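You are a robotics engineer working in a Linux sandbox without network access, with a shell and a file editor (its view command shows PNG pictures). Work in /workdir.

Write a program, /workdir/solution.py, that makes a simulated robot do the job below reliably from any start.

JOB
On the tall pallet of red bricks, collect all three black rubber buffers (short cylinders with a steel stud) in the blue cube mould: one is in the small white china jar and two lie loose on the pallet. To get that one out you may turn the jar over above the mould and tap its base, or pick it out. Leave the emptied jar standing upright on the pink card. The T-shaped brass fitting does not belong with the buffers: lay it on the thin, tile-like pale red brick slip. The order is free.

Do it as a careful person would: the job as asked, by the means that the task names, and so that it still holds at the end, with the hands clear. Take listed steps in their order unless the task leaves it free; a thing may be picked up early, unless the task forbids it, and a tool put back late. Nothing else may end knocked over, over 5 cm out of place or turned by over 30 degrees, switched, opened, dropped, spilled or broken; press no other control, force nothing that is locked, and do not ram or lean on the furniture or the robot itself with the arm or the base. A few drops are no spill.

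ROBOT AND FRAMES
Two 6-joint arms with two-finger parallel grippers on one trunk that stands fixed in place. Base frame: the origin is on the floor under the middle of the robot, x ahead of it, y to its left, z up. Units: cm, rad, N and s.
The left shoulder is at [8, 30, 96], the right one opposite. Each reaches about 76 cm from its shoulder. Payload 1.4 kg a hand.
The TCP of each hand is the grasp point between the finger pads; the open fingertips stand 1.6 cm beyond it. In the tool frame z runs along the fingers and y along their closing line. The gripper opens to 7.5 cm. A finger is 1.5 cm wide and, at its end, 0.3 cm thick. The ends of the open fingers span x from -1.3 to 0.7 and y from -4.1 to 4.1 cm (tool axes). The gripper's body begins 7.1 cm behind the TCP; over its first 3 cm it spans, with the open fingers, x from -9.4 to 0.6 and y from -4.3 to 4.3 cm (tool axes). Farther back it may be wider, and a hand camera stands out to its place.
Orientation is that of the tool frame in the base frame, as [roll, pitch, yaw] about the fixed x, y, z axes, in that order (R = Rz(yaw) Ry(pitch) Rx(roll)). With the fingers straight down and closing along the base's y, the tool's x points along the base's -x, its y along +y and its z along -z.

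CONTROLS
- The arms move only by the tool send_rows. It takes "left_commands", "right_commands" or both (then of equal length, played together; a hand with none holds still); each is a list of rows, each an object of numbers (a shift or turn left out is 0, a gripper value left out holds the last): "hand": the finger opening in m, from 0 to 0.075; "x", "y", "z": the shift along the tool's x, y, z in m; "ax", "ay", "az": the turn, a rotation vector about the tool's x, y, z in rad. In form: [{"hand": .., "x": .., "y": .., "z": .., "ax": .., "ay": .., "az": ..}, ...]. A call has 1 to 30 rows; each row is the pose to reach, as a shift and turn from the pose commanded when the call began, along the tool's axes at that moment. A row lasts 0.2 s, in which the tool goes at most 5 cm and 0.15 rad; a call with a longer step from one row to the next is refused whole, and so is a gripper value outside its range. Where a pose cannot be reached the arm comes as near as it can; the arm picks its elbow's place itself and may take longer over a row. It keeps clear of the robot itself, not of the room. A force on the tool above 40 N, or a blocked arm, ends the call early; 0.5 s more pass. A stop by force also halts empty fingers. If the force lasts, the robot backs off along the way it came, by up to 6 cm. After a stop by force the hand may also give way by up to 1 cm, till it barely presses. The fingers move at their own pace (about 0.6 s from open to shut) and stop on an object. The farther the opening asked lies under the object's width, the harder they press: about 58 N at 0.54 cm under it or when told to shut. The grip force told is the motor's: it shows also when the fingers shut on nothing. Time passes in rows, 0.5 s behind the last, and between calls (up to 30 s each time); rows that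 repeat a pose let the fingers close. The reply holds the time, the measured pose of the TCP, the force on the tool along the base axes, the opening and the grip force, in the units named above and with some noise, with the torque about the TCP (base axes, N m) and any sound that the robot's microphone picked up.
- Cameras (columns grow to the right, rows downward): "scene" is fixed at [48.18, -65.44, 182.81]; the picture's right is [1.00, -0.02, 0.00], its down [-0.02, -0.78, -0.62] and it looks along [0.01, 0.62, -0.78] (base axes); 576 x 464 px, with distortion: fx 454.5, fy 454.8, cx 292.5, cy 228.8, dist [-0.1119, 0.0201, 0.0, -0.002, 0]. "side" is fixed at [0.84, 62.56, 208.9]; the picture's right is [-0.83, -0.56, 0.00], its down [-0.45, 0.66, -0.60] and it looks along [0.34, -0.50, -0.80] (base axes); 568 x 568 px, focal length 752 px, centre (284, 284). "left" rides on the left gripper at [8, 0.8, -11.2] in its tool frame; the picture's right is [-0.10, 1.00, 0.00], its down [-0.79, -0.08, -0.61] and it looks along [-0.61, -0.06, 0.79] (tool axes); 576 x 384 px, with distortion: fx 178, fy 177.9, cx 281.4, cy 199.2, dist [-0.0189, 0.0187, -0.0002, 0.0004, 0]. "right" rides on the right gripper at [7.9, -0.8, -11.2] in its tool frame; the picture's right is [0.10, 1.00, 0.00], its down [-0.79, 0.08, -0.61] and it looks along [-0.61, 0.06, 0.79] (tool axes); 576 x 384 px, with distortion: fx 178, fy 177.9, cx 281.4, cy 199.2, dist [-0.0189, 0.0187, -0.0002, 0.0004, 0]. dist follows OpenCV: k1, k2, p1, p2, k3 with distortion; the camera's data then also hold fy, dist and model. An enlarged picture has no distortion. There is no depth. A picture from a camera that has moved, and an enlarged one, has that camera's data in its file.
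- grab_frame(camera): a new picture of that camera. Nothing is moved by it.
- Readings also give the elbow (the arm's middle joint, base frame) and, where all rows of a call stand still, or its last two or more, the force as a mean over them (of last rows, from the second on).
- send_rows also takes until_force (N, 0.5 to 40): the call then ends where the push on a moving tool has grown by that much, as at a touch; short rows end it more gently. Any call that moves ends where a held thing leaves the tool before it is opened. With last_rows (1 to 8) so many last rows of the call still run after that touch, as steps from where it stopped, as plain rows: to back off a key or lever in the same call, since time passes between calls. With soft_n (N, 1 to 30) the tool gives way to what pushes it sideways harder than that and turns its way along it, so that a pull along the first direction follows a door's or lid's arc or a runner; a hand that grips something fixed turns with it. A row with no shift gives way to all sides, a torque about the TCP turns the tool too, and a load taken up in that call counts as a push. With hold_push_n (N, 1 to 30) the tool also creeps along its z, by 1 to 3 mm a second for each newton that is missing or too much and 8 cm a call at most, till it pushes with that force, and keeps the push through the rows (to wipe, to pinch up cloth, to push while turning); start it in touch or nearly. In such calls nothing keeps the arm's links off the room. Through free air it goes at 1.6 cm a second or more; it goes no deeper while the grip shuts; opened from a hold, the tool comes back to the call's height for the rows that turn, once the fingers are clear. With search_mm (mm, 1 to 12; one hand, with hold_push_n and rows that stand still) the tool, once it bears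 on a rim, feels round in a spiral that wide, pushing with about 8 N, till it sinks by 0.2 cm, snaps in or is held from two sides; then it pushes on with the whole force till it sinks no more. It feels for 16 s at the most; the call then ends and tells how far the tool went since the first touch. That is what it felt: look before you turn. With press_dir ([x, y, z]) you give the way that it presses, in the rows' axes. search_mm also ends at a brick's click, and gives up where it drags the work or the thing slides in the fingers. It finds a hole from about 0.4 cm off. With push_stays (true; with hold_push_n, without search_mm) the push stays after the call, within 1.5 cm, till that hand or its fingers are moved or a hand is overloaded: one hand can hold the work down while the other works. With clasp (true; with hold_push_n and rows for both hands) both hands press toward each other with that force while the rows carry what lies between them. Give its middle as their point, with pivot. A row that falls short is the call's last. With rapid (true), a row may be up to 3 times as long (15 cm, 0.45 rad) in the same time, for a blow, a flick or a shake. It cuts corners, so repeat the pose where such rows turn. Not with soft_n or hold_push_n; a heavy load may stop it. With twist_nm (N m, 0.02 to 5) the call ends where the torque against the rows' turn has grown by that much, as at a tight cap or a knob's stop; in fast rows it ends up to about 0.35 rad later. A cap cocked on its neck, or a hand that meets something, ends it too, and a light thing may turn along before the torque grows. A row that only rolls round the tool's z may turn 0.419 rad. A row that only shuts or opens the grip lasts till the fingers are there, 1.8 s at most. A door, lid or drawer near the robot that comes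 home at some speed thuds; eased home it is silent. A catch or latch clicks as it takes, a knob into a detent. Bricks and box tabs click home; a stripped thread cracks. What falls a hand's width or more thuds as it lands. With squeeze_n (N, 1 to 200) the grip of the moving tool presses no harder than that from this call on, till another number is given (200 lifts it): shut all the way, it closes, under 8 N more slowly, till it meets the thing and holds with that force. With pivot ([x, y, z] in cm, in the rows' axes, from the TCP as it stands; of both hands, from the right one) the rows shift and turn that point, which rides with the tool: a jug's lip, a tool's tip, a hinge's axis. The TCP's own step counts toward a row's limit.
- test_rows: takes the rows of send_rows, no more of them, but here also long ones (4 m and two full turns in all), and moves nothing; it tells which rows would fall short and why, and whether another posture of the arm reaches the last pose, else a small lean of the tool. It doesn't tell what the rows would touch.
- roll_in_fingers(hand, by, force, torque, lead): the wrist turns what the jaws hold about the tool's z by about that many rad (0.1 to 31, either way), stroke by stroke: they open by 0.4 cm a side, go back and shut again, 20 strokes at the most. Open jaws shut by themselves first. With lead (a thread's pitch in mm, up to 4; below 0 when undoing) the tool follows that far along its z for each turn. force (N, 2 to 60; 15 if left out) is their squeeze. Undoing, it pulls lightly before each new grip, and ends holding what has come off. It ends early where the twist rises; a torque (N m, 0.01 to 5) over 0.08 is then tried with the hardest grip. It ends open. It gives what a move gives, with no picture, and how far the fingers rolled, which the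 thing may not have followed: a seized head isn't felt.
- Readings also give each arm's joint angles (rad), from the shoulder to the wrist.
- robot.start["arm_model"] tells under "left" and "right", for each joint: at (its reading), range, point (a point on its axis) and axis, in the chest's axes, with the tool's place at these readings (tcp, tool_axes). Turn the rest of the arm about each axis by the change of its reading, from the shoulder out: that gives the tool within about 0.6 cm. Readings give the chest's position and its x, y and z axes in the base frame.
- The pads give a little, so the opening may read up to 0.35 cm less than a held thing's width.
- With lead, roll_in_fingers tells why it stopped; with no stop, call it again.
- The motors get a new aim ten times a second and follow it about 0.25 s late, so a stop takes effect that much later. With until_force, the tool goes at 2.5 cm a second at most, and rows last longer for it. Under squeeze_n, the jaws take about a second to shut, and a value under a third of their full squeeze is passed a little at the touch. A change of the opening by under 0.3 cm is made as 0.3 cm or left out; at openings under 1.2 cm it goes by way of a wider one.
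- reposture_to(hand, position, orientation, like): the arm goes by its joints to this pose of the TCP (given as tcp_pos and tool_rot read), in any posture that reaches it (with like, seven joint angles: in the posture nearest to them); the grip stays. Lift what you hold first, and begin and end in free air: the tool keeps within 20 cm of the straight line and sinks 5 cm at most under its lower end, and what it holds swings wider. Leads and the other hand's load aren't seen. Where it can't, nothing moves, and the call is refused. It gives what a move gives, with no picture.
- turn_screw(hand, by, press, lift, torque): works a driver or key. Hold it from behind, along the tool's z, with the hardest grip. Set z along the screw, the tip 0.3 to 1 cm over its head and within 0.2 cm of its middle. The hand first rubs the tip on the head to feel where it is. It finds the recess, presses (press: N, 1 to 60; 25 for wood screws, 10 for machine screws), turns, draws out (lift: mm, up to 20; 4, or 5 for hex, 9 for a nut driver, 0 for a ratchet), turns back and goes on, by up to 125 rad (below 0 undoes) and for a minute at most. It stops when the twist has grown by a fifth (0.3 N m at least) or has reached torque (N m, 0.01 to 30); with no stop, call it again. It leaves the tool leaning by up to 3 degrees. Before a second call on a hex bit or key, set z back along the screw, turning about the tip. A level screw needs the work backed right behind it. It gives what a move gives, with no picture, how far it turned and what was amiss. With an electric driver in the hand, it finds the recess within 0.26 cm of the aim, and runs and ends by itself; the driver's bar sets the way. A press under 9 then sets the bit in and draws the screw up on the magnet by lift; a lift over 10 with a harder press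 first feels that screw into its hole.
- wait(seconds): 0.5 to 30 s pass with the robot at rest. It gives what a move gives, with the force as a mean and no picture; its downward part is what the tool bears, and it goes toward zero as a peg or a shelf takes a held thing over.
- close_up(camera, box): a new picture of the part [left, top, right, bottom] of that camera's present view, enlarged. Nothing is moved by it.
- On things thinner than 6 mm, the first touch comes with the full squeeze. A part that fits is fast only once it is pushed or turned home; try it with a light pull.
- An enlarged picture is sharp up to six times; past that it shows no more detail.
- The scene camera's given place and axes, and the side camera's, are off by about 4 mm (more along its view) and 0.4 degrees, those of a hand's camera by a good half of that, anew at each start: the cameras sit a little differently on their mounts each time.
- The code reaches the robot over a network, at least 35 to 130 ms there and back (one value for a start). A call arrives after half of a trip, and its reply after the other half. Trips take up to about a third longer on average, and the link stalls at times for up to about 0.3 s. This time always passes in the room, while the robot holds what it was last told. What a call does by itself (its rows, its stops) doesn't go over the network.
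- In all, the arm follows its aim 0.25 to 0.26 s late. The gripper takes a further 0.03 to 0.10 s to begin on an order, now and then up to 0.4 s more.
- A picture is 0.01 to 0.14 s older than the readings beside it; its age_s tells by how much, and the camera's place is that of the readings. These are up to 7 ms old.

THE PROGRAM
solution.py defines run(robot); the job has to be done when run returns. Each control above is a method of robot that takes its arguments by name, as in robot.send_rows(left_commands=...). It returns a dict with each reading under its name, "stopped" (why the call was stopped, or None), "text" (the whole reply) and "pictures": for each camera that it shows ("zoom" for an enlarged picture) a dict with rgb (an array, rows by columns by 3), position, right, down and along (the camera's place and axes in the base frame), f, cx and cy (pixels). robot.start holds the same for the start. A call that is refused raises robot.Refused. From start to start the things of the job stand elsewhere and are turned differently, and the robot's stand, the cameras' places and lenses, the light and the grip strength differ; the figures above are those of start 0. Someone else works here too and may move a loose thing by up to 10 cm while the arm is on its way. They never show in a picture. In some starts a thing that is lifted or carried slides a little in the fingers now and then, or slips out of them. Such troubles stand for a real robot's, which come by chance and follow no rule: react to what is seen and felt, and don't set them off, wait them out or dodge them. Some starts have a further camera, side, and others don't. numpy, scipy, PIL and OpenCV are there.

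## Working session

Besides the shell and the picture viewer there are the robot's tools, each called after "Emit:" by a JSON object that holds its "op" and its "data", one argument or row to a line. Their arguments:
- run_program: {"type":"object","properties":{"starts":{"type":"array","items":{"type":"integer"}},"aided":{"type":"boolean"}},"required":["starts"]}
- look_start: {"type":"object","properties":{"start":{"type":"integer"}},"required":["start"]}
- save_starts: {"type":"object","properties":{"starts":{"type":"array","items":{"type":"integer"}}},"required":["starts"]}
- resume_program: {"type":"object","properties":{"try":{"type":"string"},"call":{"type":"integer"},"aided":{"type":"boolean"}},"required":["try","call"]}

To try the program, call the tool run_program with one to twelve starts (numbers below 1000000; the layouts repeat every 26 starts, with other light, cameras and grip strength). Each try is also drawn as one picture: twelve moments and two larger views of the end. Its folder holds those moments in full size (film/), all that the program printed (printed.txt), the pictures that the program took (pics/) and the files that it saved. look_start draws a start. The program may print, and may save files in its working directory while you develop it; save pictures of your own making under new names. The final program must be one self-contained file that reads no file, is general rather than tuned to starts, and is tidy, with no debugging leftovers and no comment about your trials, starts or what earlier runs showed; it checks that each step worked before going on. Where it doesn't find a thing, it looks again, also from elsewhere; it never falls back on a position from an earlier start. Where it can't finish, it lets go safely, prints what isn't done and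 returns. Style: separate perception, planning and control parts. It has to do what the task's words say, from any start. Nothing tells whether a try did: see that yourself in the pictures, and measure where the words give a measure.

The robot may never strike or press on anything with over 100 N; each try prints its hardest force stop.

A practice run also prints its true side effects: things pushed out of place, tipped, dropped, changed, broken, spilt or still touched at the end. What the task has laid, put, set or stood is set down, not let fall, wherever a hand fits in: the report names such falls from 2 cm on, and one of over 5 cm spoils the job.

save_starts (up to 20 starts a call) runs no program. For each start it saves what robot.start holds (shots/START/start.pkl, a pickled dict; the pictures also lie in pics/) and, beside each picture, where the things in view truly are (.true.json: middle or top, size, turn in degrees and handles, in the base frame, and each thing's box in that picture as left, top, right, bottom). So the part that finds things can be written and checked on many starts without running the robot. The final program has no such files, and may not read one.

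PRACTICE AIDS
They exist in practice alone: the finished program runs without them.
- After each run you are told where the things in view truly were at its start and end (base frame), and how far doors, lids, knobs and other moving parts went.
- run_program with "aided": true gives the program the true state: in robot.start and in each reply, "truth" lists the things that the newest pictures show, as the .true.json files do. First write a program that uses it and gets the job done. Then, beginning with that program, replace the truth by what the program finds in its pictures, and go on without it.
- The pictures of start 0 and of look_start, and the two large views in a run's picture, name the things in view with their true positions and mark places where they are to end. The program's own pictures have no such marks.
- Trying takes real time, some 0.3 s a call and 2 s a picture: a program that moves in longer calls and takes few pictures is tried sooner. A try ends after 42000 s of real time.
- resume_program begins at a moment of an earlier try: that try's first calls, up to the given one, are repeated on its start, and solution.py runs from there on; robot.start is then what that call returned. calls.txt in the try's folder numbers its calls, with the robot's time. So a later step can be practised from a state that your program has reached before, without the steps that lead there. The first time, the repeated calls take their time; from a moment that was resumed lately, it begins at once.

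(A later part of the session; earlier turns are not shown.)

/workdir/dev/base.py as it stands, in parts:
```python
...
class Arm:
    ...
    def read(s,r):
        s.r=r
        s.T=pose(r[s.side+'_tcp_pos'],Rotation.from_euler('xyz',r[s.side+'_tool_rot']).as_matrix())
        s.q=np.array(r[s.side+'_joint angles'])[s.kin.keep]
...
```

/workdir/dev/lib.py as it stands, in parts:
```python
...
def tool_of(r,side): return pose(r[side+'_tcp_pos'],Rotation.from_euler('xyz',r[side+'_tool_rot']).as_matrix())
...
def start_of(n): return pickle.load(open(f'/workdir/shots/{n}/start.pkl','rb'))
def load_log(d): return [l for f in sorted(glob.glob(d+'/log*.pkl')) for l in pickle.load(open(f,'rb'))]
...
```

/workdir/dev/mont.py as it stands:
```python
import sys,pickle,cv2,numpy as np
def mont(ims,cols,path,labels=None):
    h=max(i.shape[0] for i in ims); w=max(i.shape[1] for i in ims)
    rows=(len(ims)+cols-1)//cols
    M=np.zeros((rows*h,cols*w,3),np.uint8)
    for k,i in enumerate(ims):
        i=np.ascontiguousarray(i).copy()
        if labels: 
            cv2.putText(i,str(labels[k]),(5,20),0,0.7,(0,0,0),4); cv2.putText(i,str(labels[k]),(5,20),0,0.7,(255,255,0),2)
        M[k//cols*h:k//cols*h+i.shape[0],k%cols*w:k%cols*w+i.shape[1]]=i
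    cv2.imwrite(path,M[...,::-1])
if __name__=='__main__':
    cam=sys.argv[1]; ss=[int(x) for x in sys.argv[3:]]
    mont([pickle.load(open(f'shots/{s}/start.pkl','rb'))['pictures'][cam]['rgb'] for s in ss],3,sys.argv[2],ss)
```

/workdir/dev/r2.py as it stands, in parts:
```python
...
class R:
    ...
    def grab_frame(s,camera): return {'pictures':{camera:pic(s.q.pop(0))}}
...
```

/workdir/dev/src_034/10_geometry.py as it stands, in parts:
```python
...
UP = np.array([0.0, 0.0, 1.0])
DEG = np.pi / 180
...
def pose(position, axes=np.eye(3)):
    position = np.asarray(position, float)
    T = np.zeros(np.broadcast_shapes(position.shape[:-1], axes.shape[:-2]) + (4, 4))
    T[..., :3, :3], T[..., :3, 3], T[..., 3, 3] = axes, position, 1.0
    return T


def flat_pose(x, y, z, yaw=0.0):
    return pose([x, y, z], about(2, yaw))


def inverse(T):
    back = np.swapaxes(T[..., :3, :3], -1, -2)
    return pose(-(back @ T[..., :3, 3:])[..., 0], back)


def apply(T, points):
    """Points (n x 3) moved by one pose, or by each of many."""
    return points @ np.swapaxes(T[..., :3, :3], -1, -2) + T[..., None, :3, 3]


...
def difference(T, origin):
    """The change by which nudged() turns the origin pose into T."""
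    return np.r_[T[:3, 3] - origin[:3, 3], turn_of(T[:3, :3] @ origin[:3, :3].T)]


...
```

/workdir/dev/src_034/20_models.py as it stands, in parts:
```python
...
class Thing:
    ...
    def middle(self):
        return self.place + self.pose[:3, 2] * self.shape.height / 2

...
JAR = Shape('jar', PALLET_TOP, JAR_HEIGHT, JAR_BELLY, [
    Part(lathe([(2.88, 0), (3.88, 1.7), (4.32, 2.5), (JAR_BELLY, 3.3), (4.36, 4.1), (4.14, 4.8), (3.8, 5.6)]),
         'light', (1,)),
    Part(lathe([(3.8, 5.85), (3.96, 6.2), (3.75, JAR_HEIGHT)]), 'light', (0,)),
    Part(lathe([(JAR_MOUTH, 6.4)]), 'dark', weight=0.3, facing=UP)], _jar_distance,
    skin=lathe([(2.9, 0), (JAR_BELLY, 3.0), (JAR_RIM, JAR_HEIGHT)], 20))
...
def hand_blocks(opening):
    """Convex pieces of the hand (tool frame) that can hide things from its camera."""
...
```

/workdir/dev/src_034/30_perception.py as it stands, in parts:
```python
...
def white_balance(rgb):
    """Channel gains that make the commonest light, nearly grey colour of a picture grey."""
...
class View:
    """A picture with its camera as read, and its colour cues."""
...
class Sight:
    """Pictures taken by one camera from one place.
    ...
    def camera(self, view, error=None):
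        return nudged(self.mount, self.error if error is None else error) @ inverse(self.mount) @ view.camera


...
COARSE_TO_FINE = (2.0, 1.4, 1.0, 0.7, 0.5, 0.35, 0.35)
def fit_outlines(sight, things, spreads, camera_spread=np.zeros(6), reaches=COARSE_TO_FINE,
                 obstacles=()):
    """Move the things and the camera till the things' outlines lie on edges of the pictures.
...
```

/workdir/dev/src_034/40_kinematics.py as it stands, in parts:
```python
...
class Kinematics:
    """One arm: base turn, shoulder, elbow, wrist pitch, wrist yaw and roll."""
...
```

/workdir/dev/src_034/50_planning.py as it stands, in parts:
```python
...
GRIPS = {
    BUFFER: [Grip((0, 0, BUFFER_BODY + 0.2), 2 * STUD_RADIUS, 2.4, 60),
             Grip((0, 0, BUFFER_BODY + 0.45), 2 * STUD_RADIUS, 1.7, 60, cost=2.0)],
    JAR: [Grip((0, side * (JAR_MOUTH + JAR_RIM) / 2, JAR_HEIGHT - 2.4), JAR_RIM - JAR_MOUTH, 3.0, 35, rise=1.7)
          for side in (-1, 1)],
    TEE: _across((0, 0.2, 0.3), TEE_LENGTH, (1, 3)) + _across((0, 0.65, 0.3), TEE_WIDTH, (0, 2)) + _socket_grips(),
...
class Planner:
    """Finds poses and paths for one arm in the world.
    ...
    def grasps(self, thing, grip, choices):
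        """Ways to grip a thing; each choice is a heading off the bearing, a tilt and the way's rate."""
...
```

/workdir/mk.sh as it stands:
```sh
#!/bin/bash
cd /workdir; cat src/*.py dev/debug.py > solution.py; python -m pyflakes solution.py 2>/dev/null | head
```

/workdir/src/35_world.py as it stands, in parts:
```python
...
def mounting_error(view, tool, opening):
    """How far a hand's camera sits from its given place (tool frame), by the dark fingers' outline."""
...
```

View /workdir/v/a.png

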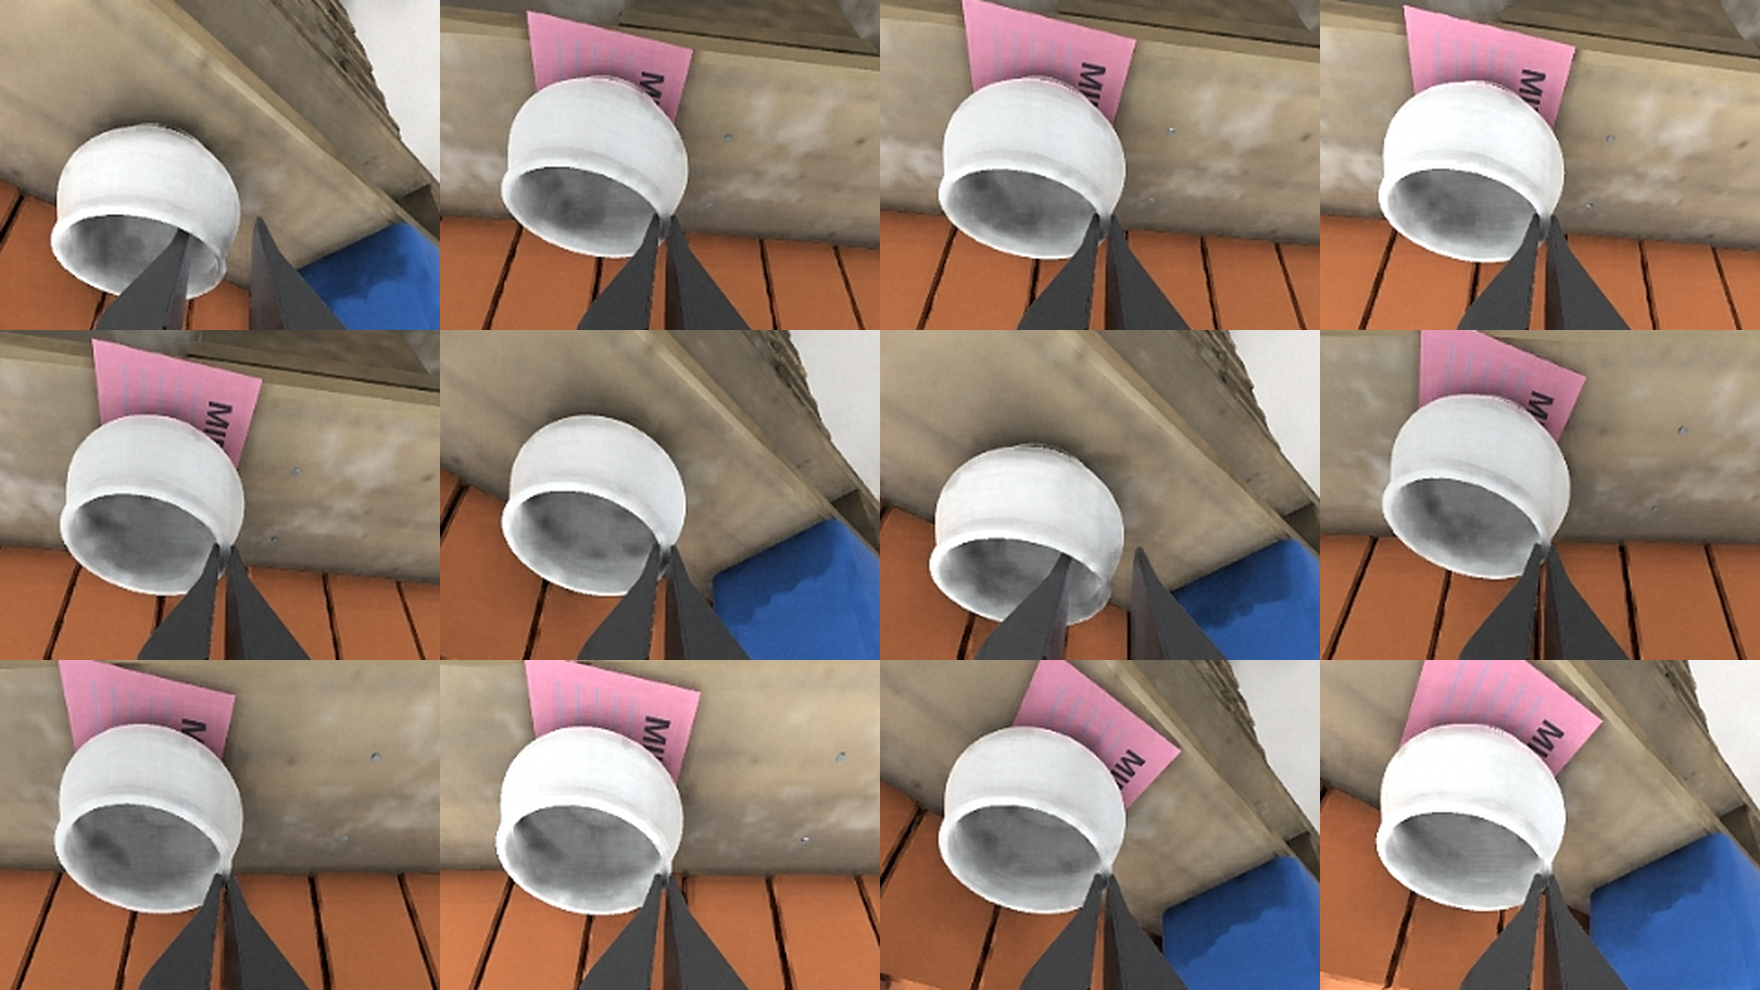

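```bash
cd /workdir && ./mk.sh
```

```text
(no output)
```

Emit:
{"op": "run_program", "data": {
  "starts": [255,250,253,241],
  "aided": true
}}

```text
start 255: the program ran to its end; ended at 363 s after 144 calls; force stops 0; side effects: none; picture: runs/037_start255/film.png
truly, at the start (base frame, cm): rubber buffer middle [47.3, -6.9, 97.7], turned 90.0 degrees; empty cube mould middle [46.3, 12.9, 99.9], turned -1.0 degrees; rubber buffer middle [50.5, 29.8, 96.9], turned 24.0 degrees; rubber buffer middle [66.2, 31.0, 96.9], turned -170.0 degrees; sugar bowl middle [47.3, -6.9, 97.7], turned 90.0 degrees; index card middle [46.3, -31.8, 94.6], turned -7.0 degrees; brass tee middle [43.3, 23.8, 95.5], turned 172.0 degrees; brick slip middle [67.3, 1.5, 106.6], turned 151.0 degrees; facing brick middle [66.4, -22.6, 100.0], turned 179.0 degrees; facing brick middle [66.7, -29.2, 100.1], turned 179.0 degrees; facing brick middle [66.4, -16.0, 100.1], turned 179.0 degrees; facing brick middle [66.3, -35.8, 100.1], turned 179.0 degrees; facing brick middle [67.0, 17.0, 100.0], turned 180.0 degrees; facing brick middle [66.7, -9.4, 100.1], turned 180.0 degrees; facing brick middle [66.5, -42.4, 100.1], turned 179.0 degrees; facing brick middle [66.6, 10.4, 100.0], turned 180.0 degrees
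truly, at the end (base frame, cm): rubber buffer middle [48.7, 12.1, 97.7], turned 127.0 degrees; empty cube mould middle [46.3, 12.9, 99.9], turned -1.0 degrees; rubber buffer middle [43.8, 10.4, 97.7], turned 11.0 degrees; rubber buffer middle [43.7, 15.5, 97.3], turned -139.0 degrees; sugar bowl middle [46.2, -31.8, 98.0], turned 48.0 degrees; index card middle [46.3, -31.9, 94.6], turned -7.0 degrees; brass tee middle [67.5, 1.6, 108.5], turned -93.0 degrees; brick slip middle [67.3, 1.5, 106.6], turned 151.0 degrees; facing brick middle [66.3, -35.8, 100.1], turned 179.0 degrees; facing brick middle [66.7, -29.2, 100.1], turned 179.0 degrees; facing brick middle [66.5, -42.4, 100.1], turned 179.0 degrees; facing brick middle [66.4, -22.6, 100.0], turned 179.0 degrees; facing brick middle [66.7, -15.5, 108.5], turned -179.0 degrees; facing brick middle [66.3, -49.0, 100.1], turned 179.0 degrees; facing brick middle [66.4, -16.0, 100.1], turned 179.0 degrees; facing brick middle [67.0, 17.0, 100.0], turned 180.0 degrees
Done.

start 250: the program ran to its end; ended at 356 s after 139 calls; force stops 0; side effects: none; picture: runs/037_start250/film.png
truly, at the start (base frame, cm): rubber buffer middle [45.7, -31.4, 97.7], turned 83.0 degrees; empty cube mould middle [46.9, -13.1, 99.9], turned 165.0 degrees; rubber buffer middle [46.2, -1.5, 96.9], turned -161.0 degrees; rubber buffer middle [66.5, 6.2, 96.9], turned 5.0 degrees; sugar bowl middle [45.7, -31.4, 97.7], turned 83.0 degrees; index card middle [43.0, -52.1, 94.6], turned 78.0 degrees; brass tee middle [54.7, -0.8, 95.5], turned -93.0 degrees; brick slip middle [66.6, -25.3, 106.6], turned 145.0 degrees; facing brick middle [63.0, -49.1, 100.0], turned 173.0 degrees; facing brick middle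 [62.6, -55.7, 100.1], turned 173.0 degrees; facing brick middle [63.7, -42.6, 100.1], turned 173.0 degrees; facing brick middle [64.1, -42.1, 108.5], turned 175.0 degrees; facing brick middle [61.5, -62.2, 100.1], turned 173.0 degrees; facing brick middle [64.8, -36.0, 100.1], turned 173.0 degrees; facing brick middle [61.0, -68.9, 100.1], turned 173.0 degrees; facing brick middle [65.3, -29.5, 100.1], turned 173.0 degrees
truly, at the end (base frame, cm): rubber buffer middle [49.7, -11.3, 97.7], turned 160.0 degrees; empty cube mould middle [46.9, -13.1, 99.9], turned 165.0 degrees; rubber buffer middle [48.8, -16.1, 97.7], turned -165.0 degrees; rubber buffer middle [44.3, -15.4, 97.3], turned -101.0 degrees; sugar bowl middle [42.8, -52.2, 98.0], turned 85.0 degrees; index card middle [43.0, -52.1, 94.6], turned 78.0 degrees; brass tee middle [66.9, -25.2, 108.5], turned -87.0 degrees; brick slip middle [66.6, -25.3, 106.6], turned 145.0 degrees; facing brick middle [64.1, -42.1, 108.5], turned 175.0 degrees; facing brick middle [63.7, -42.6, 100.1], turned 173.0 degrees; facing brick middle [64.8, -36.0, 100.1], turned 173.0 degrees; facing brick middle [65.3, -29.5, 100.1], turned 173.0 degrees; facing brick middle [63.0, -49.1, 100.0], turned 173.0 degrees; facing brick middle [66.4, -22.9, 100.1], turned 173.0 degrees; facing brick middle [62.6, -55.7, 100.1], turned 173.0 degrees; facing brick middle [66.8, -16.4, 100.0], turned 173.0 degrees
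Done.

start 253: the program ran to its end; ended at 370 s after 145 calls; force stops 0; side effects: none; picture: runs/037_start253/film.png
truly, at the start (base frame, cm): rubber buffer middle [53.3, -11.8, 97.7], turned 94.0 degrees; empty cube mould middle [51.7, 3.1, 99.9], turned 94.0 degrees; rubber buffer middle [49.6, 25.0, 96.9], turned 94.0 degrees; rubber buffer middle [57.9, 23.2, 96.9], turned 94.0 degrees; sugar bowl middle [53.3, -11.8, 97.7], turned 94.0 degrees; index card middle [54.3, -24.7, 94.6], turned 94.0 degrees; brass tee middle [50.6, 16.1, 95.5], turned 94.0 degrees; brick slip middle [72.6, -1.8, 106.6], turned 156.0 degrees; facing brick middle [73.7, -25.8, 100.0], turned -176.0 degrees
truly, at the end (base frame, cm): rubber buffer middle [53.8, 5.7, 97.7], turned 118.0 degrees; empty cube mould middle [51.7, 3.1, 99.9], turned 94.0 degrees; rubber buffer middle [54.9, 0.7, 97.7], turned 79.0 degrees; rubber buffer middle [50.6, 1.1, 97.7], turned 96.0 degrees; sugar bowl middle [54.0, -24.9, 98.0], turned 62.0 degrees; index card middle [54.3, -24.7, 94.6], turned 94.0 degrees; brass tee middle [67.8, 0.0, 108.5], turned 79.0 degrees; brick slip middle [72.6, -1.8, 106.6], turned 156.0 degrees
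Done.

start 241: the program ran to its end; ended at 359 s after 140 calls; force stops 0; side effects: none; picture: runs/037_start241/film.png
truly, at the start (base frame, cm): rubber buffer middle [52.8, -9.5, 97.7], turned 90.0 degrees; empty cube mould middle [52.4, 5.5, 99.9], turned 90.0 degrees; rubber buffer middle [52.0, 27.5, 96.9], turned 90.0 degrees; rubber buffer middle [60.1, 25.0, 96.9], turned 90.0 degrees; sugar bowl middle [52.8, -9.5, 97.7], turned 90.0 degrees; index card middle [52.7, -22.5, 94.6], turned 90.0 degrees; brass tee middle [52.3, 18.5, 95.5], turned 90.0 degrees; brick slip middle [72.8, -1.1, 106.6], turned 151.0 degrees; facing brick middle [71.9, -25.2, 100.0], turned 180.0 degrees; facing brick middle [72.2, -31.8, 100.1], turned 179.0 degrees; facing brick middle [71.8, -38.4, 100.1], turned 180.0 degrees; facing brick middle [71.9, -18.6, 100.1], turned 179.0 degrees
truly, at the end (base frame, cm): rubber buffer middle [54.3, 8.2, 97.7], turned 86.0 degrees; empty cube mould middle [52.4, 5.5, 99.9], turned 90.0 degrees; rubber buffer middle [55.0, 2.9, 97.7], turned 77.0 degrees; rubber buffer middle [50.3, 4.3, 97.7], turned 105.0 degrees; sugar bowl middle [52.7, -22.6, 98.0], turned 55.0 degrees; index card middle [52.7, -22.5, 94.6], turned 90.0 degrees; brass tee middle [68.5, 0.7, 108.5], turned 75.0 degrees; brick slip middle [72.8, -1.1, 106.6], turned 151.0 degrees; facing brick middle [72.2, -31.8, 100.1], turned 179.0 degrees; facing brick middle [71.8, -38.4, 100.1], turned 180.0 degrees; facing brick middle [72.2, -18.1, 108.5], turned -179.0 degrees; facing brick middle [71.9, -25.2, 100.0], turned 180.0 degrees
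Done.
```

```bash
cd /workdir && for s in 255 250; do echo == $s; grep "camera offset" runs/037_start$s/trace.txt; awk '/^choose jar/{f=1;print;next} /^choose/{f=0} f' runs/037_start$s/trace.txt | grep -v "miss" | cut -c1-190; done
cat > solution.py <<'EOF'
import pickle
def run(robot):
    r = robot.start
    g = robot.grab_frame(camera='right'); 
    s = robot.grab_frame(camera='scene')
    w = robot.wait(seconds=0.5)
    print({k: w[k] for k in w if k.startswith('right')})
    print([x for x in g['truth'] if 'bowl' in x['name']])
    pickle.dump((w, g, s), open('r.pkl', 'wb'))
EOF
```

```text
== 255
camera offset left [ 0.3   0.23 -0.71]
camera offset right [ 0.56 -0.02 -0.87]
choose jar [47.17 -7.49 94.5 ] right 1 cost 0.9 [ 3.36 19.4   1.45]
   send 40 t=124.4 rows 10 l aim-read [-0.21  0.19 -0.21 -0.18  0.3  -0.17] F [2.1, -0.9, 1.7] w 2.37 0.1   
   send 41 t=127.8 rows 14 r aim-read [ 0.09 -0.03 -0.14 -0.08  0.27 -0.11] F [2.6, 2.0, 1.5] w 3.01 0.1   
#13 look r tcp [ 44.6  -4.7 108.4] err [-0.4 -0.5 -0.3  4.5  0.6 -1. ] mou:0.9/0.96 *jar:1.0/0.92 sli:0.6/0.75 thi:0.5/0.43 tee:0.3/1.00 [47.23 -7.5  94.5 ]
refined 0.9 0.9 [ 4.78 19.    1.44]
   send 44 t=135.6 rows 9 r aim-read [ 0.1   0.01 -0.46 -0.15  0.55 -0.08] F [1.2, 2.8, 2.8] w 3.01 0.1   
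#14 look r tcp [ 44.4  -5.  103. ] err [-0.4 -0.3 -0.4  4.4  1.  -1.3] mou:0.6/0.94 *jar:0.9/0.96 sli:0.1/0.56 thi:0.3/0.45 tee:0.3/0.97 [47.33 -7.48 94.5 ]
   send 47 t=137.8 rows 5 r aim-read [ 0.12 -0.05 -0.51 -0.17  0.77 -0.25] F [4.7, 4.4, 4.0] w 3.01 0.1   
#15 look r tcp [ 45.1  -4.6 100.8] err [-0.4 -0.3 -0.4  4.2  0.9 -1.4] mou:0.6/0.94 *jar:0.9/0.97 sli:0.1/0.56 thi:0.2/0.60 tee:0.3/0.97 [47.38 -7.48 94.5 ]
at grip, off [0.13 0.16 0.47]
   send 50 t=139.0 rows 1 r aim-read [ 0.12 -0.04 -0.42 -0.03  0.66 -0.32] F [-5.8, -3.3, -2.5] w 3.01 0.0   
corrected, off [ 0.   -0.01 -0.09]
   send 51 t=140.8 rows 2 r aim-read [ 0.16 -0.14 -0.16 -0.21 -0.1  -0.24] F [-2.5, -2.4, -0.8] w 0.67 45.3   
gripped 0.67
   send 52 t=142.4 rows 5 r aim-read [ 0.35 -0.04  1.43  0.92 -2.79  0.14] F [-2.5, -3.1, -5.4] w 0.67 45.4   
   send 53 t=143.6 rows 2 r aim-read [ 0.34 -0.12  1.41  1.38 -2.45 -0.43] F [-7.6, -5.2, -8.5] w 0.67 45.6   
release cost 0.0 [ 0.01 -0.03  2.1   0.04  0.04  0.    0.1   0.16]
   send 54 t=149.9 rows 10 r aim-read [ 0.47  0.03  0.39 -0.15 -1.41 -0.11] F [3.8, 0.6, 0.9] w 0.67 45.2   
held [ 0.24 -0.71 -0.67  8.72  1.72 -0.19] 0.67
#16 look r tcp [ 44.9 -28.3 103.3] err [-0.4 -0.  -0.2  3.9 -0.8 -2.9] mou:0.1/1.00 sli:0.4/0.71 thi:0.3/0.59 *car:0.7/0.97 [ 45.84 -32.04  94.5 ]
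release cost 0.0 [ 0.03 -0.02 -5.75  0.01 -0.03  0.    0.1   0.  ]
   send 57 t=153.1 rows 3 r aim-read [ 0.43  0.01  0.42  0.19 -1.5  -0.04] F [-1.2, 0.2, -2.9] w 0.67 45.5   
held [ 0.15 -0.08 -0.01  1.24 -0.41  3.92] 0.67
#17 look r tcp [ 46.  -28.4 103.5] err [-0.3 -0.1  0.   4.  -0.8 -2.8] mou:0.1/0.50 sli:0.4/0.76 thi:0.4/0.68 *car:0.7/0.97 [ 45.85 -32.1   94.5 ]
release cost 0.0 [ 0.   -0.   -1.64  0.    0.03  0.    0.1   0.  ]
   send 60 t=156.2 rows 4 r aim-read [ 0.21 -0.04  0.76 -0.01 -2.27  0.08] F [4.4, 0.8, 0.5] w 0.67 44.7   
held [-0.01  0.02  0.01  0.81 -0.18  1.69] 0.67
#18 look r tcp [ 45.6 -28.5 102.1] err [-0.3 -0.2  0.   3.8 -0.9 -2.9] mou:0.1/1.00 sli:0.4/0.69 thi:0.4/0.71 *car:0.6/1.00 [ 45.86 -32.18  94.5 ]
last cost 0.0 planned 0.0
   send 63 t=158.0 rows 4 r aim-read [ 0.25 -0.15  0.41  0.08 -1.61 -0.02] F [6.4, 0.0, 3.6] w 0.67 44.8   
at release, off [0.   0.14 0.22] 0.67
   send 64 t=159.2 rows 2 r aim-read [ 0.05 -0.18  0.39  0.12 -1.15 -0.02] F [5.5, 0.4, 1.9] w 2.97 0.1   
   send 65 t=161.8 rows 9 r aim-read [ 0.08 -0.04 -0.17 -0.15  0.51  0.18] F [-3.3, 0.4, -2.2] w 2.97 0.0   
#19 look r tcp [ 45.9 -28.6 107.5] err [ 0.  -0.4 -0.   4.8  1.2 -2.6] mou:0.2/0.35 sli:0.6/0.96 thi:0.5/0.48 car:0.6/1.00 *jar:1.0/0.95 [ 45.77 -32.09  94.7 ]
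== 250
camera offset left [-0.    0.21 -0.14]
camera offset right [0.17 0.29 0.07]
choose jar [ 45.52 -31.1   94.5 ] right 0 cost 0.9 [-17.71  21.41   0.23]
   send 37 t=104.6 rows 17 r aim-read [-0.18 -0.14  0.28 -0.46 -0.35 -0.72] F [1.0, 0.3, 0.9] w 3.0 0.0   
#13 look r tcp [ 43.3 -34.3 109.1] err [-0.   0.6 -0.5  0.9  3.   2.4] mou:0.4/0.60 *jar:1.0/0.95 thi:0.2/0.84 car:1.0/1.00 sli:0.7/0.87 [ 45.57 -31.    94.5 ]
refined 0.9 0.9 [-18.58  20.94   0.22]
   send 40 t=112.4 rows 10 r aim-read [-0.09  0.07  0.43 -0.3  -0.65  0.08] F [4.6, -0.4, 2.3] w 3.0 0.1   
#14 look r tcp [ 44.  -34.4 103.2] err [-0.   0.4 -0.6  0.6  3.4  2.2] mou:0.2/0.97 *jar:0.9/0.96 thi:0.1/1.00 car:1.0/1.00 sli:0.4/0.82 [ 45.59 -31.02  94.5 ]
   send 43 t=114.2 rows 5 r aim-read [-0.04  0.1   0.28  0.27 -0.49  0.37] F [3.8, -0.7, 1.1] w 3.0 0.1   
#15 look r tcp [ 43.7 -34.3 100.5] err [-0.1  0.4 -0.6  0.6  3.4  2.1] mou:0.1/0.94 *jar:0.8/0.96 car:1.0/1.00 sli:0.3/0.41 [ 45.61 -31.04  94.5 ]
at grip, off [-0.11 -0.01  0.15]
   send 46 t=116.3 rows 2 r aim-read [ 0.05  0.01  0.35  0.08 -0.66  0.15] F [2.9, -1.0, 0.7] w 0.66 48.0   
gripped 0.66
   send 47 t=117.7 rows 4 r aim-read [ 0.39 -0.01  0.62  0.43 -1.56 -0.29] F [-5.5, 0.9, -5.9] w 0.66 48.3   
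release cost 0.0 [-0.04 -0.01 -1.44  0.   -0.    0.   -0.1   0.  ]
   send 48 t=124.1 rows 12 r aim-read [ 0.37 -0.26  0.01  0.11 -0.92  0.2 ] F [3.1, -2.5, 2.7] w 0.66 47.8   
held [ 0.49  0.52 -0.46 -7.06 -0.44 -1.42] 0.66
#16 look r tcp [ 40.1 -53.7 103.8] err [-0.7  0.8 -0.6  1.3  2.   2.8] thi:0.5/0.84 *car:0.7/1.00 [ 42.63 -51.49  94.5 ]
release cost 0.0 [-0.    0.06  2.46 -0.01  0.1   0.    0.1   0.19]
   send 51 t=127.5 rows 6 r aim-read [ 0.32 -0.06  0.51 -0.96 -1.3   0.23] F [2.4, -2.4, 0.6] w 0.66 47.9   
held [ 0.    0.05 -0.04 -0.57  0.09 -0.95] 0.66
#17 look r tcp [ 40.6 -54.5 102.7] err [-0.8  0.7 -0.7  1.1  1.8  2.3] thi:0.3/0.79 *car:0.7/0.98 [ 42.63 -51.46  94.5 ]
last cost 0.0 planned 0.0
   send 54 t=129.1 rows 4 r aim-read [ 0.37  0.06  0.41 -0.78 -1.19  0.32] F [4.7, -4.6, 3.9] w 0.66 47.5   
at release, off [-0.02 -0.11  0.17] 0.66
   send 55 t=130.3 rows 2 r aim-read [ 0.13  0.21  0.34 -0.42 -0.73  0.25] F [5.7, -3.0, 3.5] w 2.96 0.1   
   send 56 t=132.6 rows 9 r aim-read [ 0.02  0.08 -0.29  0.45  0.28  0.2 ] F [-4.6, 3.2, -5.8] w 2.96 0.0   
#18 look r tcp [ 40.7 -54.7 107.9] err [-0.4  0.6 -0.8  1.6  3.3  2.7] thi:0.8/0.89 car:0.8/0.91 *jar:1.0/0.96 [ 42.42 -51.62  94.7 ]
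```

Emit:
{"op": "resume_program", "data": {
  "try": "036_start255",
  "call": 74,
  "aided": true
}}

```text
start 255: the program ran to its end; ended at 231 s after 3 calls; force stops 0; side effects: mess sugar bowl is still touched; picture: runs/038_start255/film.png
truly, at the start (base frame, cm): rubber buffer middle [47.3, -6.9, 97.7], turned 90.0 degrees; empty cube mould middle [46.3, 12.9, 99.9], turned -1.0 degrees; rubber buffer middle [50.5, 29.8, 96.9], turned 24.0 degrees; rubber buffer middle [66.2, 31.0, 96.9], turned -170.0 degrees; sugar bowl middle [47.3, -6.9, 97.7], turned 90.0 degrees; index card middle [46.3, -31.8, 94.6], turned -7.0 degrees; brass tee middle [43.3, 23.8, 95.5], turned 172.0 degrees; brick slip middle [67.3, 1.5, 106.6], turned 151.0 degrees; facing brick middle [66.4, -22.6, 100.0], turned 179.0 degrees; facing brick middle [66.7, -29.2, 100.1], turned 179.0 degrees; facing brick middle [66.4, -16.0, 100.1], turned 179.0 degrees; facing brick middle [66.3, -35.8, 100.1], turned 179.0 degrees; facing brick middle [67.0, 17.0, 100.0], turned 180.0 degrees; facing brick middle [66.7, -9.4, 100.1], turned 180.0 degrees; facing brick middle [66.5, -42.4, 100.1], turned 179.0 degrees; facing brick middle [66.6, 10.4, 100.0], turned 180.0 degrees
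truly, at the end (base frame, cm): rubber buffer middle [48.9, 11.9, 97.7], turned 138.0 degrees; empty cube mould middle [46.3, 12.9, 99.9], turned -1.0 degrees; rubber buffer middle [50.5, 29.8, 96.9], turned 24.0 degrees; rubber buffer middle [66.2, 31.0, 96.9], turned -170.0 degrees; sugar bowl middle [44.8, -31.5, 98.4], turned 47.0 degrees; index card middle [46.3, -31.9, 94.6], turned -7.0 degrees; brass tee middle [43.3, 23.8, 95.5], turned 172.0 degrees; brick slip middle [67.3, 1.5, 106.6], turned 151.0 degrees; facing brick middle [66.7, -29.2, 100.1], turned 179.0 degrees; facing brick middle [66.4, -22.6, 100.0], turned 179.0 degrees; facing brick middle [66.3, -35.8, 100.1], turned 179.0 degrees; facing brick middle [66.4, -16.0, 100.1], turned 179.0 degrees; facing brick middle [66.7, -15.5, 108.5], turned -179.0 degrees; facing brick middle [66.5, -42.4, 100.1], turned 179.0 degrees; facing brick middle [66.7, -9.4, 100.1], turned 180.0 degrees; facing brick middle [66.3, -49.0, 100.1], turned 179.0 degrees
{'right_tcp_pos': [44.91, -28.31, 102.9], 'right_tool_rot': [-3.073, 0.318, -3.091], 'right_force': [-2.5, 0.1, -0.8], 'right_mean force': [-1.27, 0.42, -0.86], 'right_torque': [-0.02, 0.02, -0.02], 'right_gripper_width': 0.48, 'right_finger_force': 35.2, 'right_joint angles': [0.073, 0.358, 0.0, 1.201, 1.267, 1.644, 0.021], 'right_elbow': [17.21, -29.21, 120.71]}
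[{'name': 'sugar bowl', 'centre': [44.8, -31.5, 98.4], 'size': [8.9, 8.9, 6.5], 'yaw': 48.0, 'tilt': 9, 'foot_top_z': [94.4, 102.4]}]
```

Emit:
{"op": "resume_program", "data": {
  "try": "036_start255",
  "call": 72,
  "aided": true
}}

```text
start 255: the program ran to its end; ended at 222 s after 3 calls; force stops 0; side effects: mess sugar bowl is still touched; picture: runs/039_start255/film.png
truly, at the start (base frame, cm): rubber buffer middle [47.3, -6.9, 97.7], turned 90.0 degrees; empty cube mould middle [46.3, 12.9, 99.9], turned -1.0 degrees; rubber buffer middle [50.5, 29.8, 96.9], turned 24.0 degrees; rubber buffer middle [66.2, 31.0, 96.9], turned -170.0 degrees; sugar bowl middle [47.3, -6.9, 97.7], turned 90.0 degrees; index card middle [46.3, -31.8, 94.6], turned -7.0 degrees; brass tee middle [43.3, 23.8, 95.5], turned 172.0 degrees; brick slip middle [67.3, 1.5, 106.6], turned 151.0 degrees; facing brick middle [66.4, -22.6, 100.0], turned 179.0 degrees; facing brick middle [66.7, -29.2, 100.1], turned 179.0 degrees; facing brick middle [66.4, -16.0, 100.1], turned 179.0 degrees; facing brick middle [66.3, -35.8, 100.1], turned 179.0 degrees; facing brick middle [67.0, 17.0, 100.0], turned 180.0 degrees; facing brick middle [66.7, -9.4, 100.1], turned 180.0 degrees; facing brick middle [66.5, -42.4, 100.1], turned 179.0 degrees; facing brick middle [66.6, 10.4, 100.0], turned 180.0 degrees
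truly, at the end (base frame, cm): rubber buffer middle [48.9, 11.9, 97.7], turned 138.0 degrees; empty cube mould middle [46.3, 12.9, 99.9], turned -1.0 degrees; rubber buffer middle [50.5, 29.8, 96.9], turned 24.0 degrees; rubber buffer middle [66.2, 31.0, 96.9], turned -170.0 degrees; sugar bowl middle [47.0, -7.5, 98.2], turned 82.0 degrees; index card middle [46.3, -31.8, 94.6], turned -7.0 degrees; brass tee middle [43.3, 23.8, 95.5], turned 172.0 degrees; brick slip middle [67.3, 1.5, 106.6], turned 151.0 degrees; facing brick middle [66.6, -2.8, 100.1], turned 180.0 degrees; facing brick middle [66.7, -9.4, 100.1], turned 180.0 degrees; facing brick middle [66.9, 3.8, 100.1], turned 179.0 degrees; facing brick middle [66.4, -16.0, 100.1], turned 179.0 degrees; facing brick middle [66.7, -15.5, 108.5], turned -179.0 degrees; facing brick middle [66.6, 10.4, 100.0], turned 180.0 degrees; facing brick middle [66.4, -22.6, 100.0], turned 179.0 degrees; facing brick middle [67.0, 17.0, 100.0], turned 180.0 degrees
{'right_tcp_pos': [44.85, -4.38, 100.11], 'right_tool_rot': [-3.072, 0.33, -2.492], 'right_force': [-1.3, -1.2, 0.3], 'right_mean force': [-2.46, -1.14, 0.01], 'right_torque': [0.06, -0.03, -0.05], 'right_gripper_width': 0.69, 'right_finger_force': 41.7, 'right_joint angles': [0.607, 0.696, 0.0, 0.792, 1.321, 1.627, -0.04], 'right_elbow': [21.6, -19.21, 116.19]}
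[{'name': 'sugar bowl', 'centre': [47.0, -7.5, 98.2], 'size': [8.9, 8.9, 6.5], 'yaw': 82.0, 'tilt': 10, 'foot_top_z': [93.9, 102.5]}]
```

```bash
cd /workdir && cp dev/final_034.py solution.py; sed -n '/^def outline_samples/,$p' src/30_perception.py
```

```text
def outline_samples(camera, thing):
    """Per part: outline points in the thing's frame, their pixels' outward normals, the part."""
    local = inverse(thing.pose) @ camera
    hulls = {}
    for index, part in enumerate(thing.shape.parts):
        p = (part.points - local[:3, 3]) @ local[:3, :3]
        if p[:, 2].min() < 1.0:
            return []
        if part.facing is None or unit(local[:3, 3] - part.points.mean(0)) @ part.facing > 0.1:
            flat = (1000 * p[:, :2] / p[:, 2:]).astype(np.float32)
            order = cv2.convexHull(flat, returnPoints=False)[:, 0]
            hulls[index] = flat[order], part.points[order], p[order, 2]
    samples = []
    for index, (flat, corners, depth) in hulls.items():
        part = thing.shape.parts[index]
        edges = np.roll(flat, -1, 0) - flat
        lengths = np.linalg.norm(edges, axis=1)
        ends = np.cumsum(lengths)
        along = (np.arange(OUTLINE_SAMPLES) + 0.5) / OUTLINE_SAMPLES * ends[-1]
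        i = np.searchsorted(ends, along)
        j = (i + 1) % len(flat)
        share = 1 - (ends[i] - along) / lengths[i]
        spots = flat[i] + edges[i] * share[:, None]
        share = share / depth[j] / (share / depth[j] + (1 - share) / depth[i])
        points = corners[i] + (corners[j] - corners[i]) * share[:, None]
        normals = unit(edges[i][:, ::-1] * [1, -1])
        keep = np.ones(OUTLINE_SAMPLES, bool)
        for rim in (hulls[other][0] for other in part.hidden_by if other in hulls):
            outward = unit((np.roll(rim, -1, 0) - rim)[:, ::-1] * [1, -1])
            keep &= np.einsum('nmk,mk->nm', spots[:, None] - rim, outward).max(1) > 60 / depth.mean()
        samples.append((points[keep], normals[keep], part))
    return samples


def unobstructed(points, eye, obstacles):
    """Which points are seen from the eye past the obstacles."""
    steps = np.arange(0.6, min(40, np.linalg.norm(eye - points[0]) - 3), 0.5)
    rays = points[:, None] + unit(eye - points)[:, None] * steps[:, None]
    clear = np.ones(len(points), bool)
    for obstacle in obstacles:
        if obstacle.shape.height > 1 and (obstacle.distance(rays[::4, ::5]) < 2.0).any():
            clear &= obstacle.distance(rays).min(1) > 0.05
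    return clear


def find_edges(view, cue, pixels, normals, reach):
    """Offsets along the normals, within reach (px), of the best falling edges; their strengths."""
    taps = np.linspace(-1, 1, 25)
    offsets = reach[:, None] * taps
    gap = np.maximum(1.5, reach / 12)[:, None]
    across = normals[:, None, ::-1] * [1, -1]

    def profile(at):
        spots = pixels[:, None] + normals[:, None] * at[..., None]
        return sum(view.sample(cue, spots + across * k) for k in (-1.2, 0, 1.2)) / 3

    inner, outer = profile(offsets - gap), profile(offsets + gap)
    contrast = inner - outer
    # Blur spreads an edge evenly in brightness, not in its logarithm.
    sign = {'light': 1, 'dark': -1}.get(cue)
    fall = sign * (np.exp(sign * inner) - np.exp(sign * outer)) if sign else contrast
    peak = (fall[:, 1:-1] >= fall[:, :-2]) & (fall[:, 1:-1] >= fall[:, 2:])
    merit = np.where(peak, np.sqrt(np.maximum(contrast[:, 1:-1], 0)), 0) * np.exp(-0.7 * taps[1:-1] ** 2)
    rows, best = np.arange(len(pixels)), merit.argmax(1) + 1
    a, b, c = fall[rows, best - 1], fall[rows, best], fall[rows, best + 1]
    fine = np.clip(0.5 * (a - c) / np.minimum(a - 2 * b + c, -1e-6), -0.5, 0.5)
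    return offsets[rows, best] + fine * reach / 12, np.where(merit.max(1) > 0, contrast[rows, best], 0)


@dataclass
class Sight:
    """Pictures taken by one camera from one place.

    mount is the pose, as read, of what carries the camera; the true one is
    nudged(mount, error).
    """
    views: list
    mount: np.ndarray
    error: np.ndarray = field(default_factory=lambda: np.zeros(6))

    def camera(self, view, error=None):
        return nudged(self.mount, self.error if error is None else error) @ inverse(self.mount) @ view.camera


MIN_CONTRAST, MIN_SEEN, MIN_SUPPORT = 0.16, 0.35, 0.66
COARSE_TO_FINE = (2.0, 1.4, 1.0, 0.7, 0.5, 0.35, 0.35)


def fit_outlines(sight, things, spreads, camera_spread=np.zeros(6), reaches=COARSE_TO_FINE,
                 obstacles=()):
    """Move the things and the camera till the things' outlines lie on edges of the pictures.

    Each spread holds six standard deviations about the present pose, 0 for fixed.
    Updates the things and the sight's error.
    """
    scale = np.concatenate([camera_spread] + list(spreads)).reshape(-1, 6)
    free = np.argwhere(scale > 0)
    state = np.zeros_like(scale)
    first_error, first_poses = sight.error.copy(), [thing.pose for thing in things]

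    def pixels_of(view, k, points, at):
        camera = sight.camera(view, first_error + at[0] * scale[0])
        return view.project(apply(nudged(first_poses[k], at[k + 1] * scale[k + 1]), points), camera)

    for reach in reaches:
        slopes, gaps, widths, weights = [], [], [], []
        found, seen, total = np.zeros((3, len(things)))
        for view, (k, thing) in itertools.product(sight.views, enumerate(things)):
            camera = sight.camera(view)
            samples = outline_samples(camera, thing)
            if not samples:
                continue
            points, normals = (np.concatenate([s[i] for s in samples]) for i in (0, 1))
            cues = np.array([part.cue for rim, _, part in samples for _ in rim])
            worth = np.array([part.weight for rim, _, part in samples for _ in rim])
            pixels, depth = pixels_of(view, k, points, state)
            shown = view.shows(pixels, depth)
            if shown.any():
                others = [o for o in obstacles if o is not thing]
                shown &= unobstructed(apply(thing.pose, points), camera[:3, 3], others)
            total[k] = max(worth.sum(), 0.6 * OUTLINE_SAMPLES)
            if shown.sum() < 4:
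                continue
            points, normals, cues, worth, pixels = (a[shown] for a in (points, normals, cues, worth, pixels))
            px_per_cm = view.focal[0] / depth[shown]
            window = np.maximum(2.5, min(reach, 0.6 * thing.shape.radius) * px_per_cm)
            offset, strength = np.zeros((2, len(points)))
            for cue in set(cues):
                m = cues == cue
                offset[m], strength[m] = find_edges(view, cue, pixels[m], normals[m], window[m])
            good = (strength > MIN_CONTRAST) & view.shows(pixels + normals * offset[:, None], depth[shown])
            noise = np.hypot(0.5, 0.04 * px_per_cm)
            if worth.sum() >= 0.8 * seen[k]:
                seen[k], found[k] = worth.sum(), worth[good & (np.abs(offset) < np.hypot(1.2, 0.17 * px_per_cm))].sum()
            slope = np.zeros((len(points), len(free)))
            for column, (row, axis) in enumerate(free):
                if row in (0, k + 1):
                    at = state.copy()
                    at[row, axis] += 1e-3
                    slope[:, column] = ((pixels_of(view, k, points, at)[0] - pixels) * normals).sum(1) * 1e3
            slopes.append((slope / noise[:, None])[good])
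            gaps.append((offset / noise)[good])
            widths.append(np.maximum(1.5, 0.25 * window / noise)[good])
            weights.append(0.3 * ramp(strength, 0, 2.5 * MIN_CONTRAST)[good])
        if slopes and len(free):
            slope, gap, width, weight = map(np.concatenate, (slopes, gaps, widths, weights))
            now, step = state[tuple(free.T)], np.zeros(len(free))
            for widen in (2, 1, 1, 1):
                w = weight / (1 + ((gap - slope @ step) / (widen * width)) ** 2) ** 2 * (1.5 / width)
                step = np.linalg.solve(slope.T @ (slope * w[:, None]) + np.eye(len(free)),
                                       slope.T @ (w * gap) - now)
            state[tuple(free.T)] = now + step
        sight.error = first_error + state[0] * scale[0]
        for k, thing in enumerate(things):
            thing.pose = nudged(first_poses[k], state[k + 1] * scale[k + 1])
            thing.seen, thing.support = seen[k] / max(total[k], 1), found[k] / max(seen[k], 1)
```

```bash
cd /workdir && cat > dev/h1.py <<'EOF'
exec(open('/workdir/dev/lib.py').read())
from PIL import Image
def pic(d,n):
    j=json.load(open(f'runs/{d}/pics/{n}.json')); j['rgb']=np.array(Image.open(f'runs/{d}/pics/{n}.png').convert('RGB')); return j
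def sights(d,ref,names,w):
    st=load_log('runs/'+ref)[0][2]
    g=white_balance(pic(d,'000_right')['rgb'])
    rel=inverse(View(st['pictures']['right'],g).camera)@tool_of(st,'right')
    T=View(pic(d,'007_right'),g).camera@rel
    off=mounting_error(View(pic(d,'008_zoom'),g),T,7.49); print('offset',off)
    for n in names:
        p=pic(d,f'{n:03d}_right'); T=View(p,g).camera@rel
        masks=[apply(T,b) for b in hand_blocks(w)]
        vs=[View(p,g,masks,T[:3,:3]@off)]
        try: vs.append(View(pic(d,f'{n+1:03d}_zoom'),g,masks,T[:3,:3]@off))
        except FileNotFoundError: pass
        yield n,Sight(vs,T)
def nominal(k,tilt):
    st=start_of(0); K=Kinematics(st['arm_model']['right'],np.array(st['chest position']))
    jar=Thing(JAR,flat_pose(47,-30,94.5))
    return inverse(Planner(K,None,None).grasps(jar,GRIPS[JAR][k],np.array([[0,tilt*DEG,0]])).key[0])@jar.pose
if __name__=='__main__':
  for d,ref,k,names in (('036_start255','037_start255',1,(91,94,105,126,151,154,183)),):
    held=nominal(k,19)
    for n,s in sights(d,ref,names,0.48):
        tool=inverse(s.views[0].camera)@s.mount; s2=Sight(s.views,s.mount,difference(tool,s.mount))
        row=[]
        for slide in (0,0.8,1.6,2.4):
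            t=Thing(JAR,tool@held@pose(-UP*slide))
            fit_outlines(s2,[t],[np.r_[0.6,0.6,0.6,[8*DEG]*3]],reaches=COARSE_TO_FINE[1:])
            m=apply(inverse(tool@held),t.middle[None])[0]-[0,0,3.25]
            row.append('%.2f/%.2f %s'%(t.seen,t.support,m.round(1)))
        print(n,' | '.join(row))
EOF
python dev/h1.py; ls runs/036_start250/pics | grep "right.png" | tr '\n' ' '
```

```text
offset [ 0.6   0.02 -0.71]
91 0.84/0.98 [-0.7  0.3 -1.8] | 0.84/0.98 [-0.7  0.3 -1.8] | 0.84/0.99 [-0.7  0.3 -1.8] | 0.84/0.97 [-0.7  0.3 -1.8]
94 0.84/0.97 [-0.7  0.1 -1.7] | 0.84/0.97 [-0.7  0.1 -1.7] | 0.84/0.97 [-0.7  0.1 -1.7] | 0.84/0.97 [-0.7  0.1 -1.7]
105 0.83/0.97 [-0.5  0.1 -1.6] | 0.83/0.97 [-0.5  0.1 -1.6] | 0.83/0.97 [-0.5  0.1 -1.6] | 0.84/0.97 [-0.5  0.1 -1.6]
126 0.83/0.98 [-0.2  0.2 -1.8] | 0.83/0.97 [-0.2  0.2 -1.8] | 0.83/0.98 [-0.2  0.2 -1.8] | 0.83/0.98 [-0.2  0.2 -1.8]
151 0.78/0.17 [ 0.4 -0.  -0.2] | 0.89/0.96 [-1.   0.3 -2.3] | 0.87/0.96 [-1.   0.3 -2.3] | 0.87/0.96 [-1.   0.3 -2.3]
154 0.81/0.17 [ 0.4 -0.4 -1.1] | 0.89/0.97 [-1.  -0.1 -2. ] | 0.89/0.96 [-1.  -0.1 -2. ] | 0.89/0.96 [-1.  -0.1 -2. ]
183 0.79/0.16 [-0.5  0.4 -0.2] | 0.87/0.94 [-0.9  0.1 -2.1] | 0.87/0.94 [-0.9  0.1 -2.1] | 0.87/0.94 [-0.8  0.1 -2.1]
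000_right.png 007_right.png 016_right.png 019_right.png 023_right.png 026_right.png 033_right.png 037_right.png 043_right.png 047_right.png 051_right.png 054_right.png 062_right.png 065_right.png 074_right.png 078_right.png 087_right.png 090_right.png 099_right.png 101_right.png 107_right.png 111_right.png 114_right.png 117_right.png 123_right.png 127_right.png 132_right.png 170_right.png 200_right.png 202_right.png 205_right.png 208_right.png 214_right.png 217_right.png 222_right.png 230_right.png 
```

```bash
cd /workdir && cat > dev/h2.py <<'EOF'
__name__='x'
exec(open('/workdir/dev/h1.py').read().split("if __name__")[0].replace("exec(open('/workdir/dev/lib.py').read())","__name__='__main__'\nexec(open('/workdir/dev/lib.py').read())"))
for d,ref,k,names in (('036_start255','037_start255',1,(91,)),('036_start250','037_start250',0,(62,65,74,123))):
    held=nominal(k,20)
    for n,s in sights(d,ref,names,0.48):
        tool=inverse(s.views[0].camera)@s.mount; s2=Sight(s.views,s.mount,difference(tool,s.mount))
        row=[]
        for slide in (-0.6,-0.3,0,1,2):
            t=Thing(JAR,tool@held@pose(-UP*slide))
            t0=time.time();fit_outlines(s2,[t],[np.r_[0.6,0.6,0.6,[8*DEG]*3]],reaches=COARSE_TO_FINE[1:])
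            m=apply(inverse(tool@held),t.middle[None])[0]-[0,0,3.25]
            row.append('%.2f %s'%(t.support,m.round(1)))
        print(n,' | '.join(row),'%.2f s'%(time.time()-t0))
EOF
python dev/h2.py
```

```text
offset [ 0.6   0.02 -0.71]
91 0.18 [ 0.3  0.2 -0.2] | 0.16 [0.1 0.4 0.3] | 0.99 [-0.6  0.3 -1.8] | 0.99 [-0.6  0.3 -1.8] | 0.99 [-0.6  0.3 -1.8] 0.03 s
offset [0.2  0.29 0.05]
62 0.12 [ 0.2 -0.1 -0. ] | 0.12 [ 0.6  0.1 -0.2] | 0.16 [ 0.3 -0.1 -0.4] | 0.93 [-0.7 -0.4 -2.3] | 0.94 [-0.7 -0.4 -2.3] 0.03 s
65 0.12 [ 0.2 -0.1  0.8] | 0.14 [ 0.2 -0.1  0.2] | 0.16 [ 0.5  0.2 -0.4] | 0.95 [-0.8 -0.1 -2. ] | 0.95 [-0.8 -0.1 -2. ] 0.03 s
74 0.15 [0.4 0.  0.3] | 0.13 [ 0.3 -0.1  0.2] | 0.17 [ 0.5  0.1 -0.6] | 0.96 [-0.7 -0.3 -2.2] | 0.96 [-0.7 -0.3 -2.2] 0.02 s
123 1.00 [-0.6  0.2  0.4] | 1.00 [-0.6  0.2  0.4] | 1.00 [-0.6  0.2  0.4] | 1.00 [-0.6  0.2  0.4] | 0.24 [ 0.1  0.8 -2.5] 0.03 s
```

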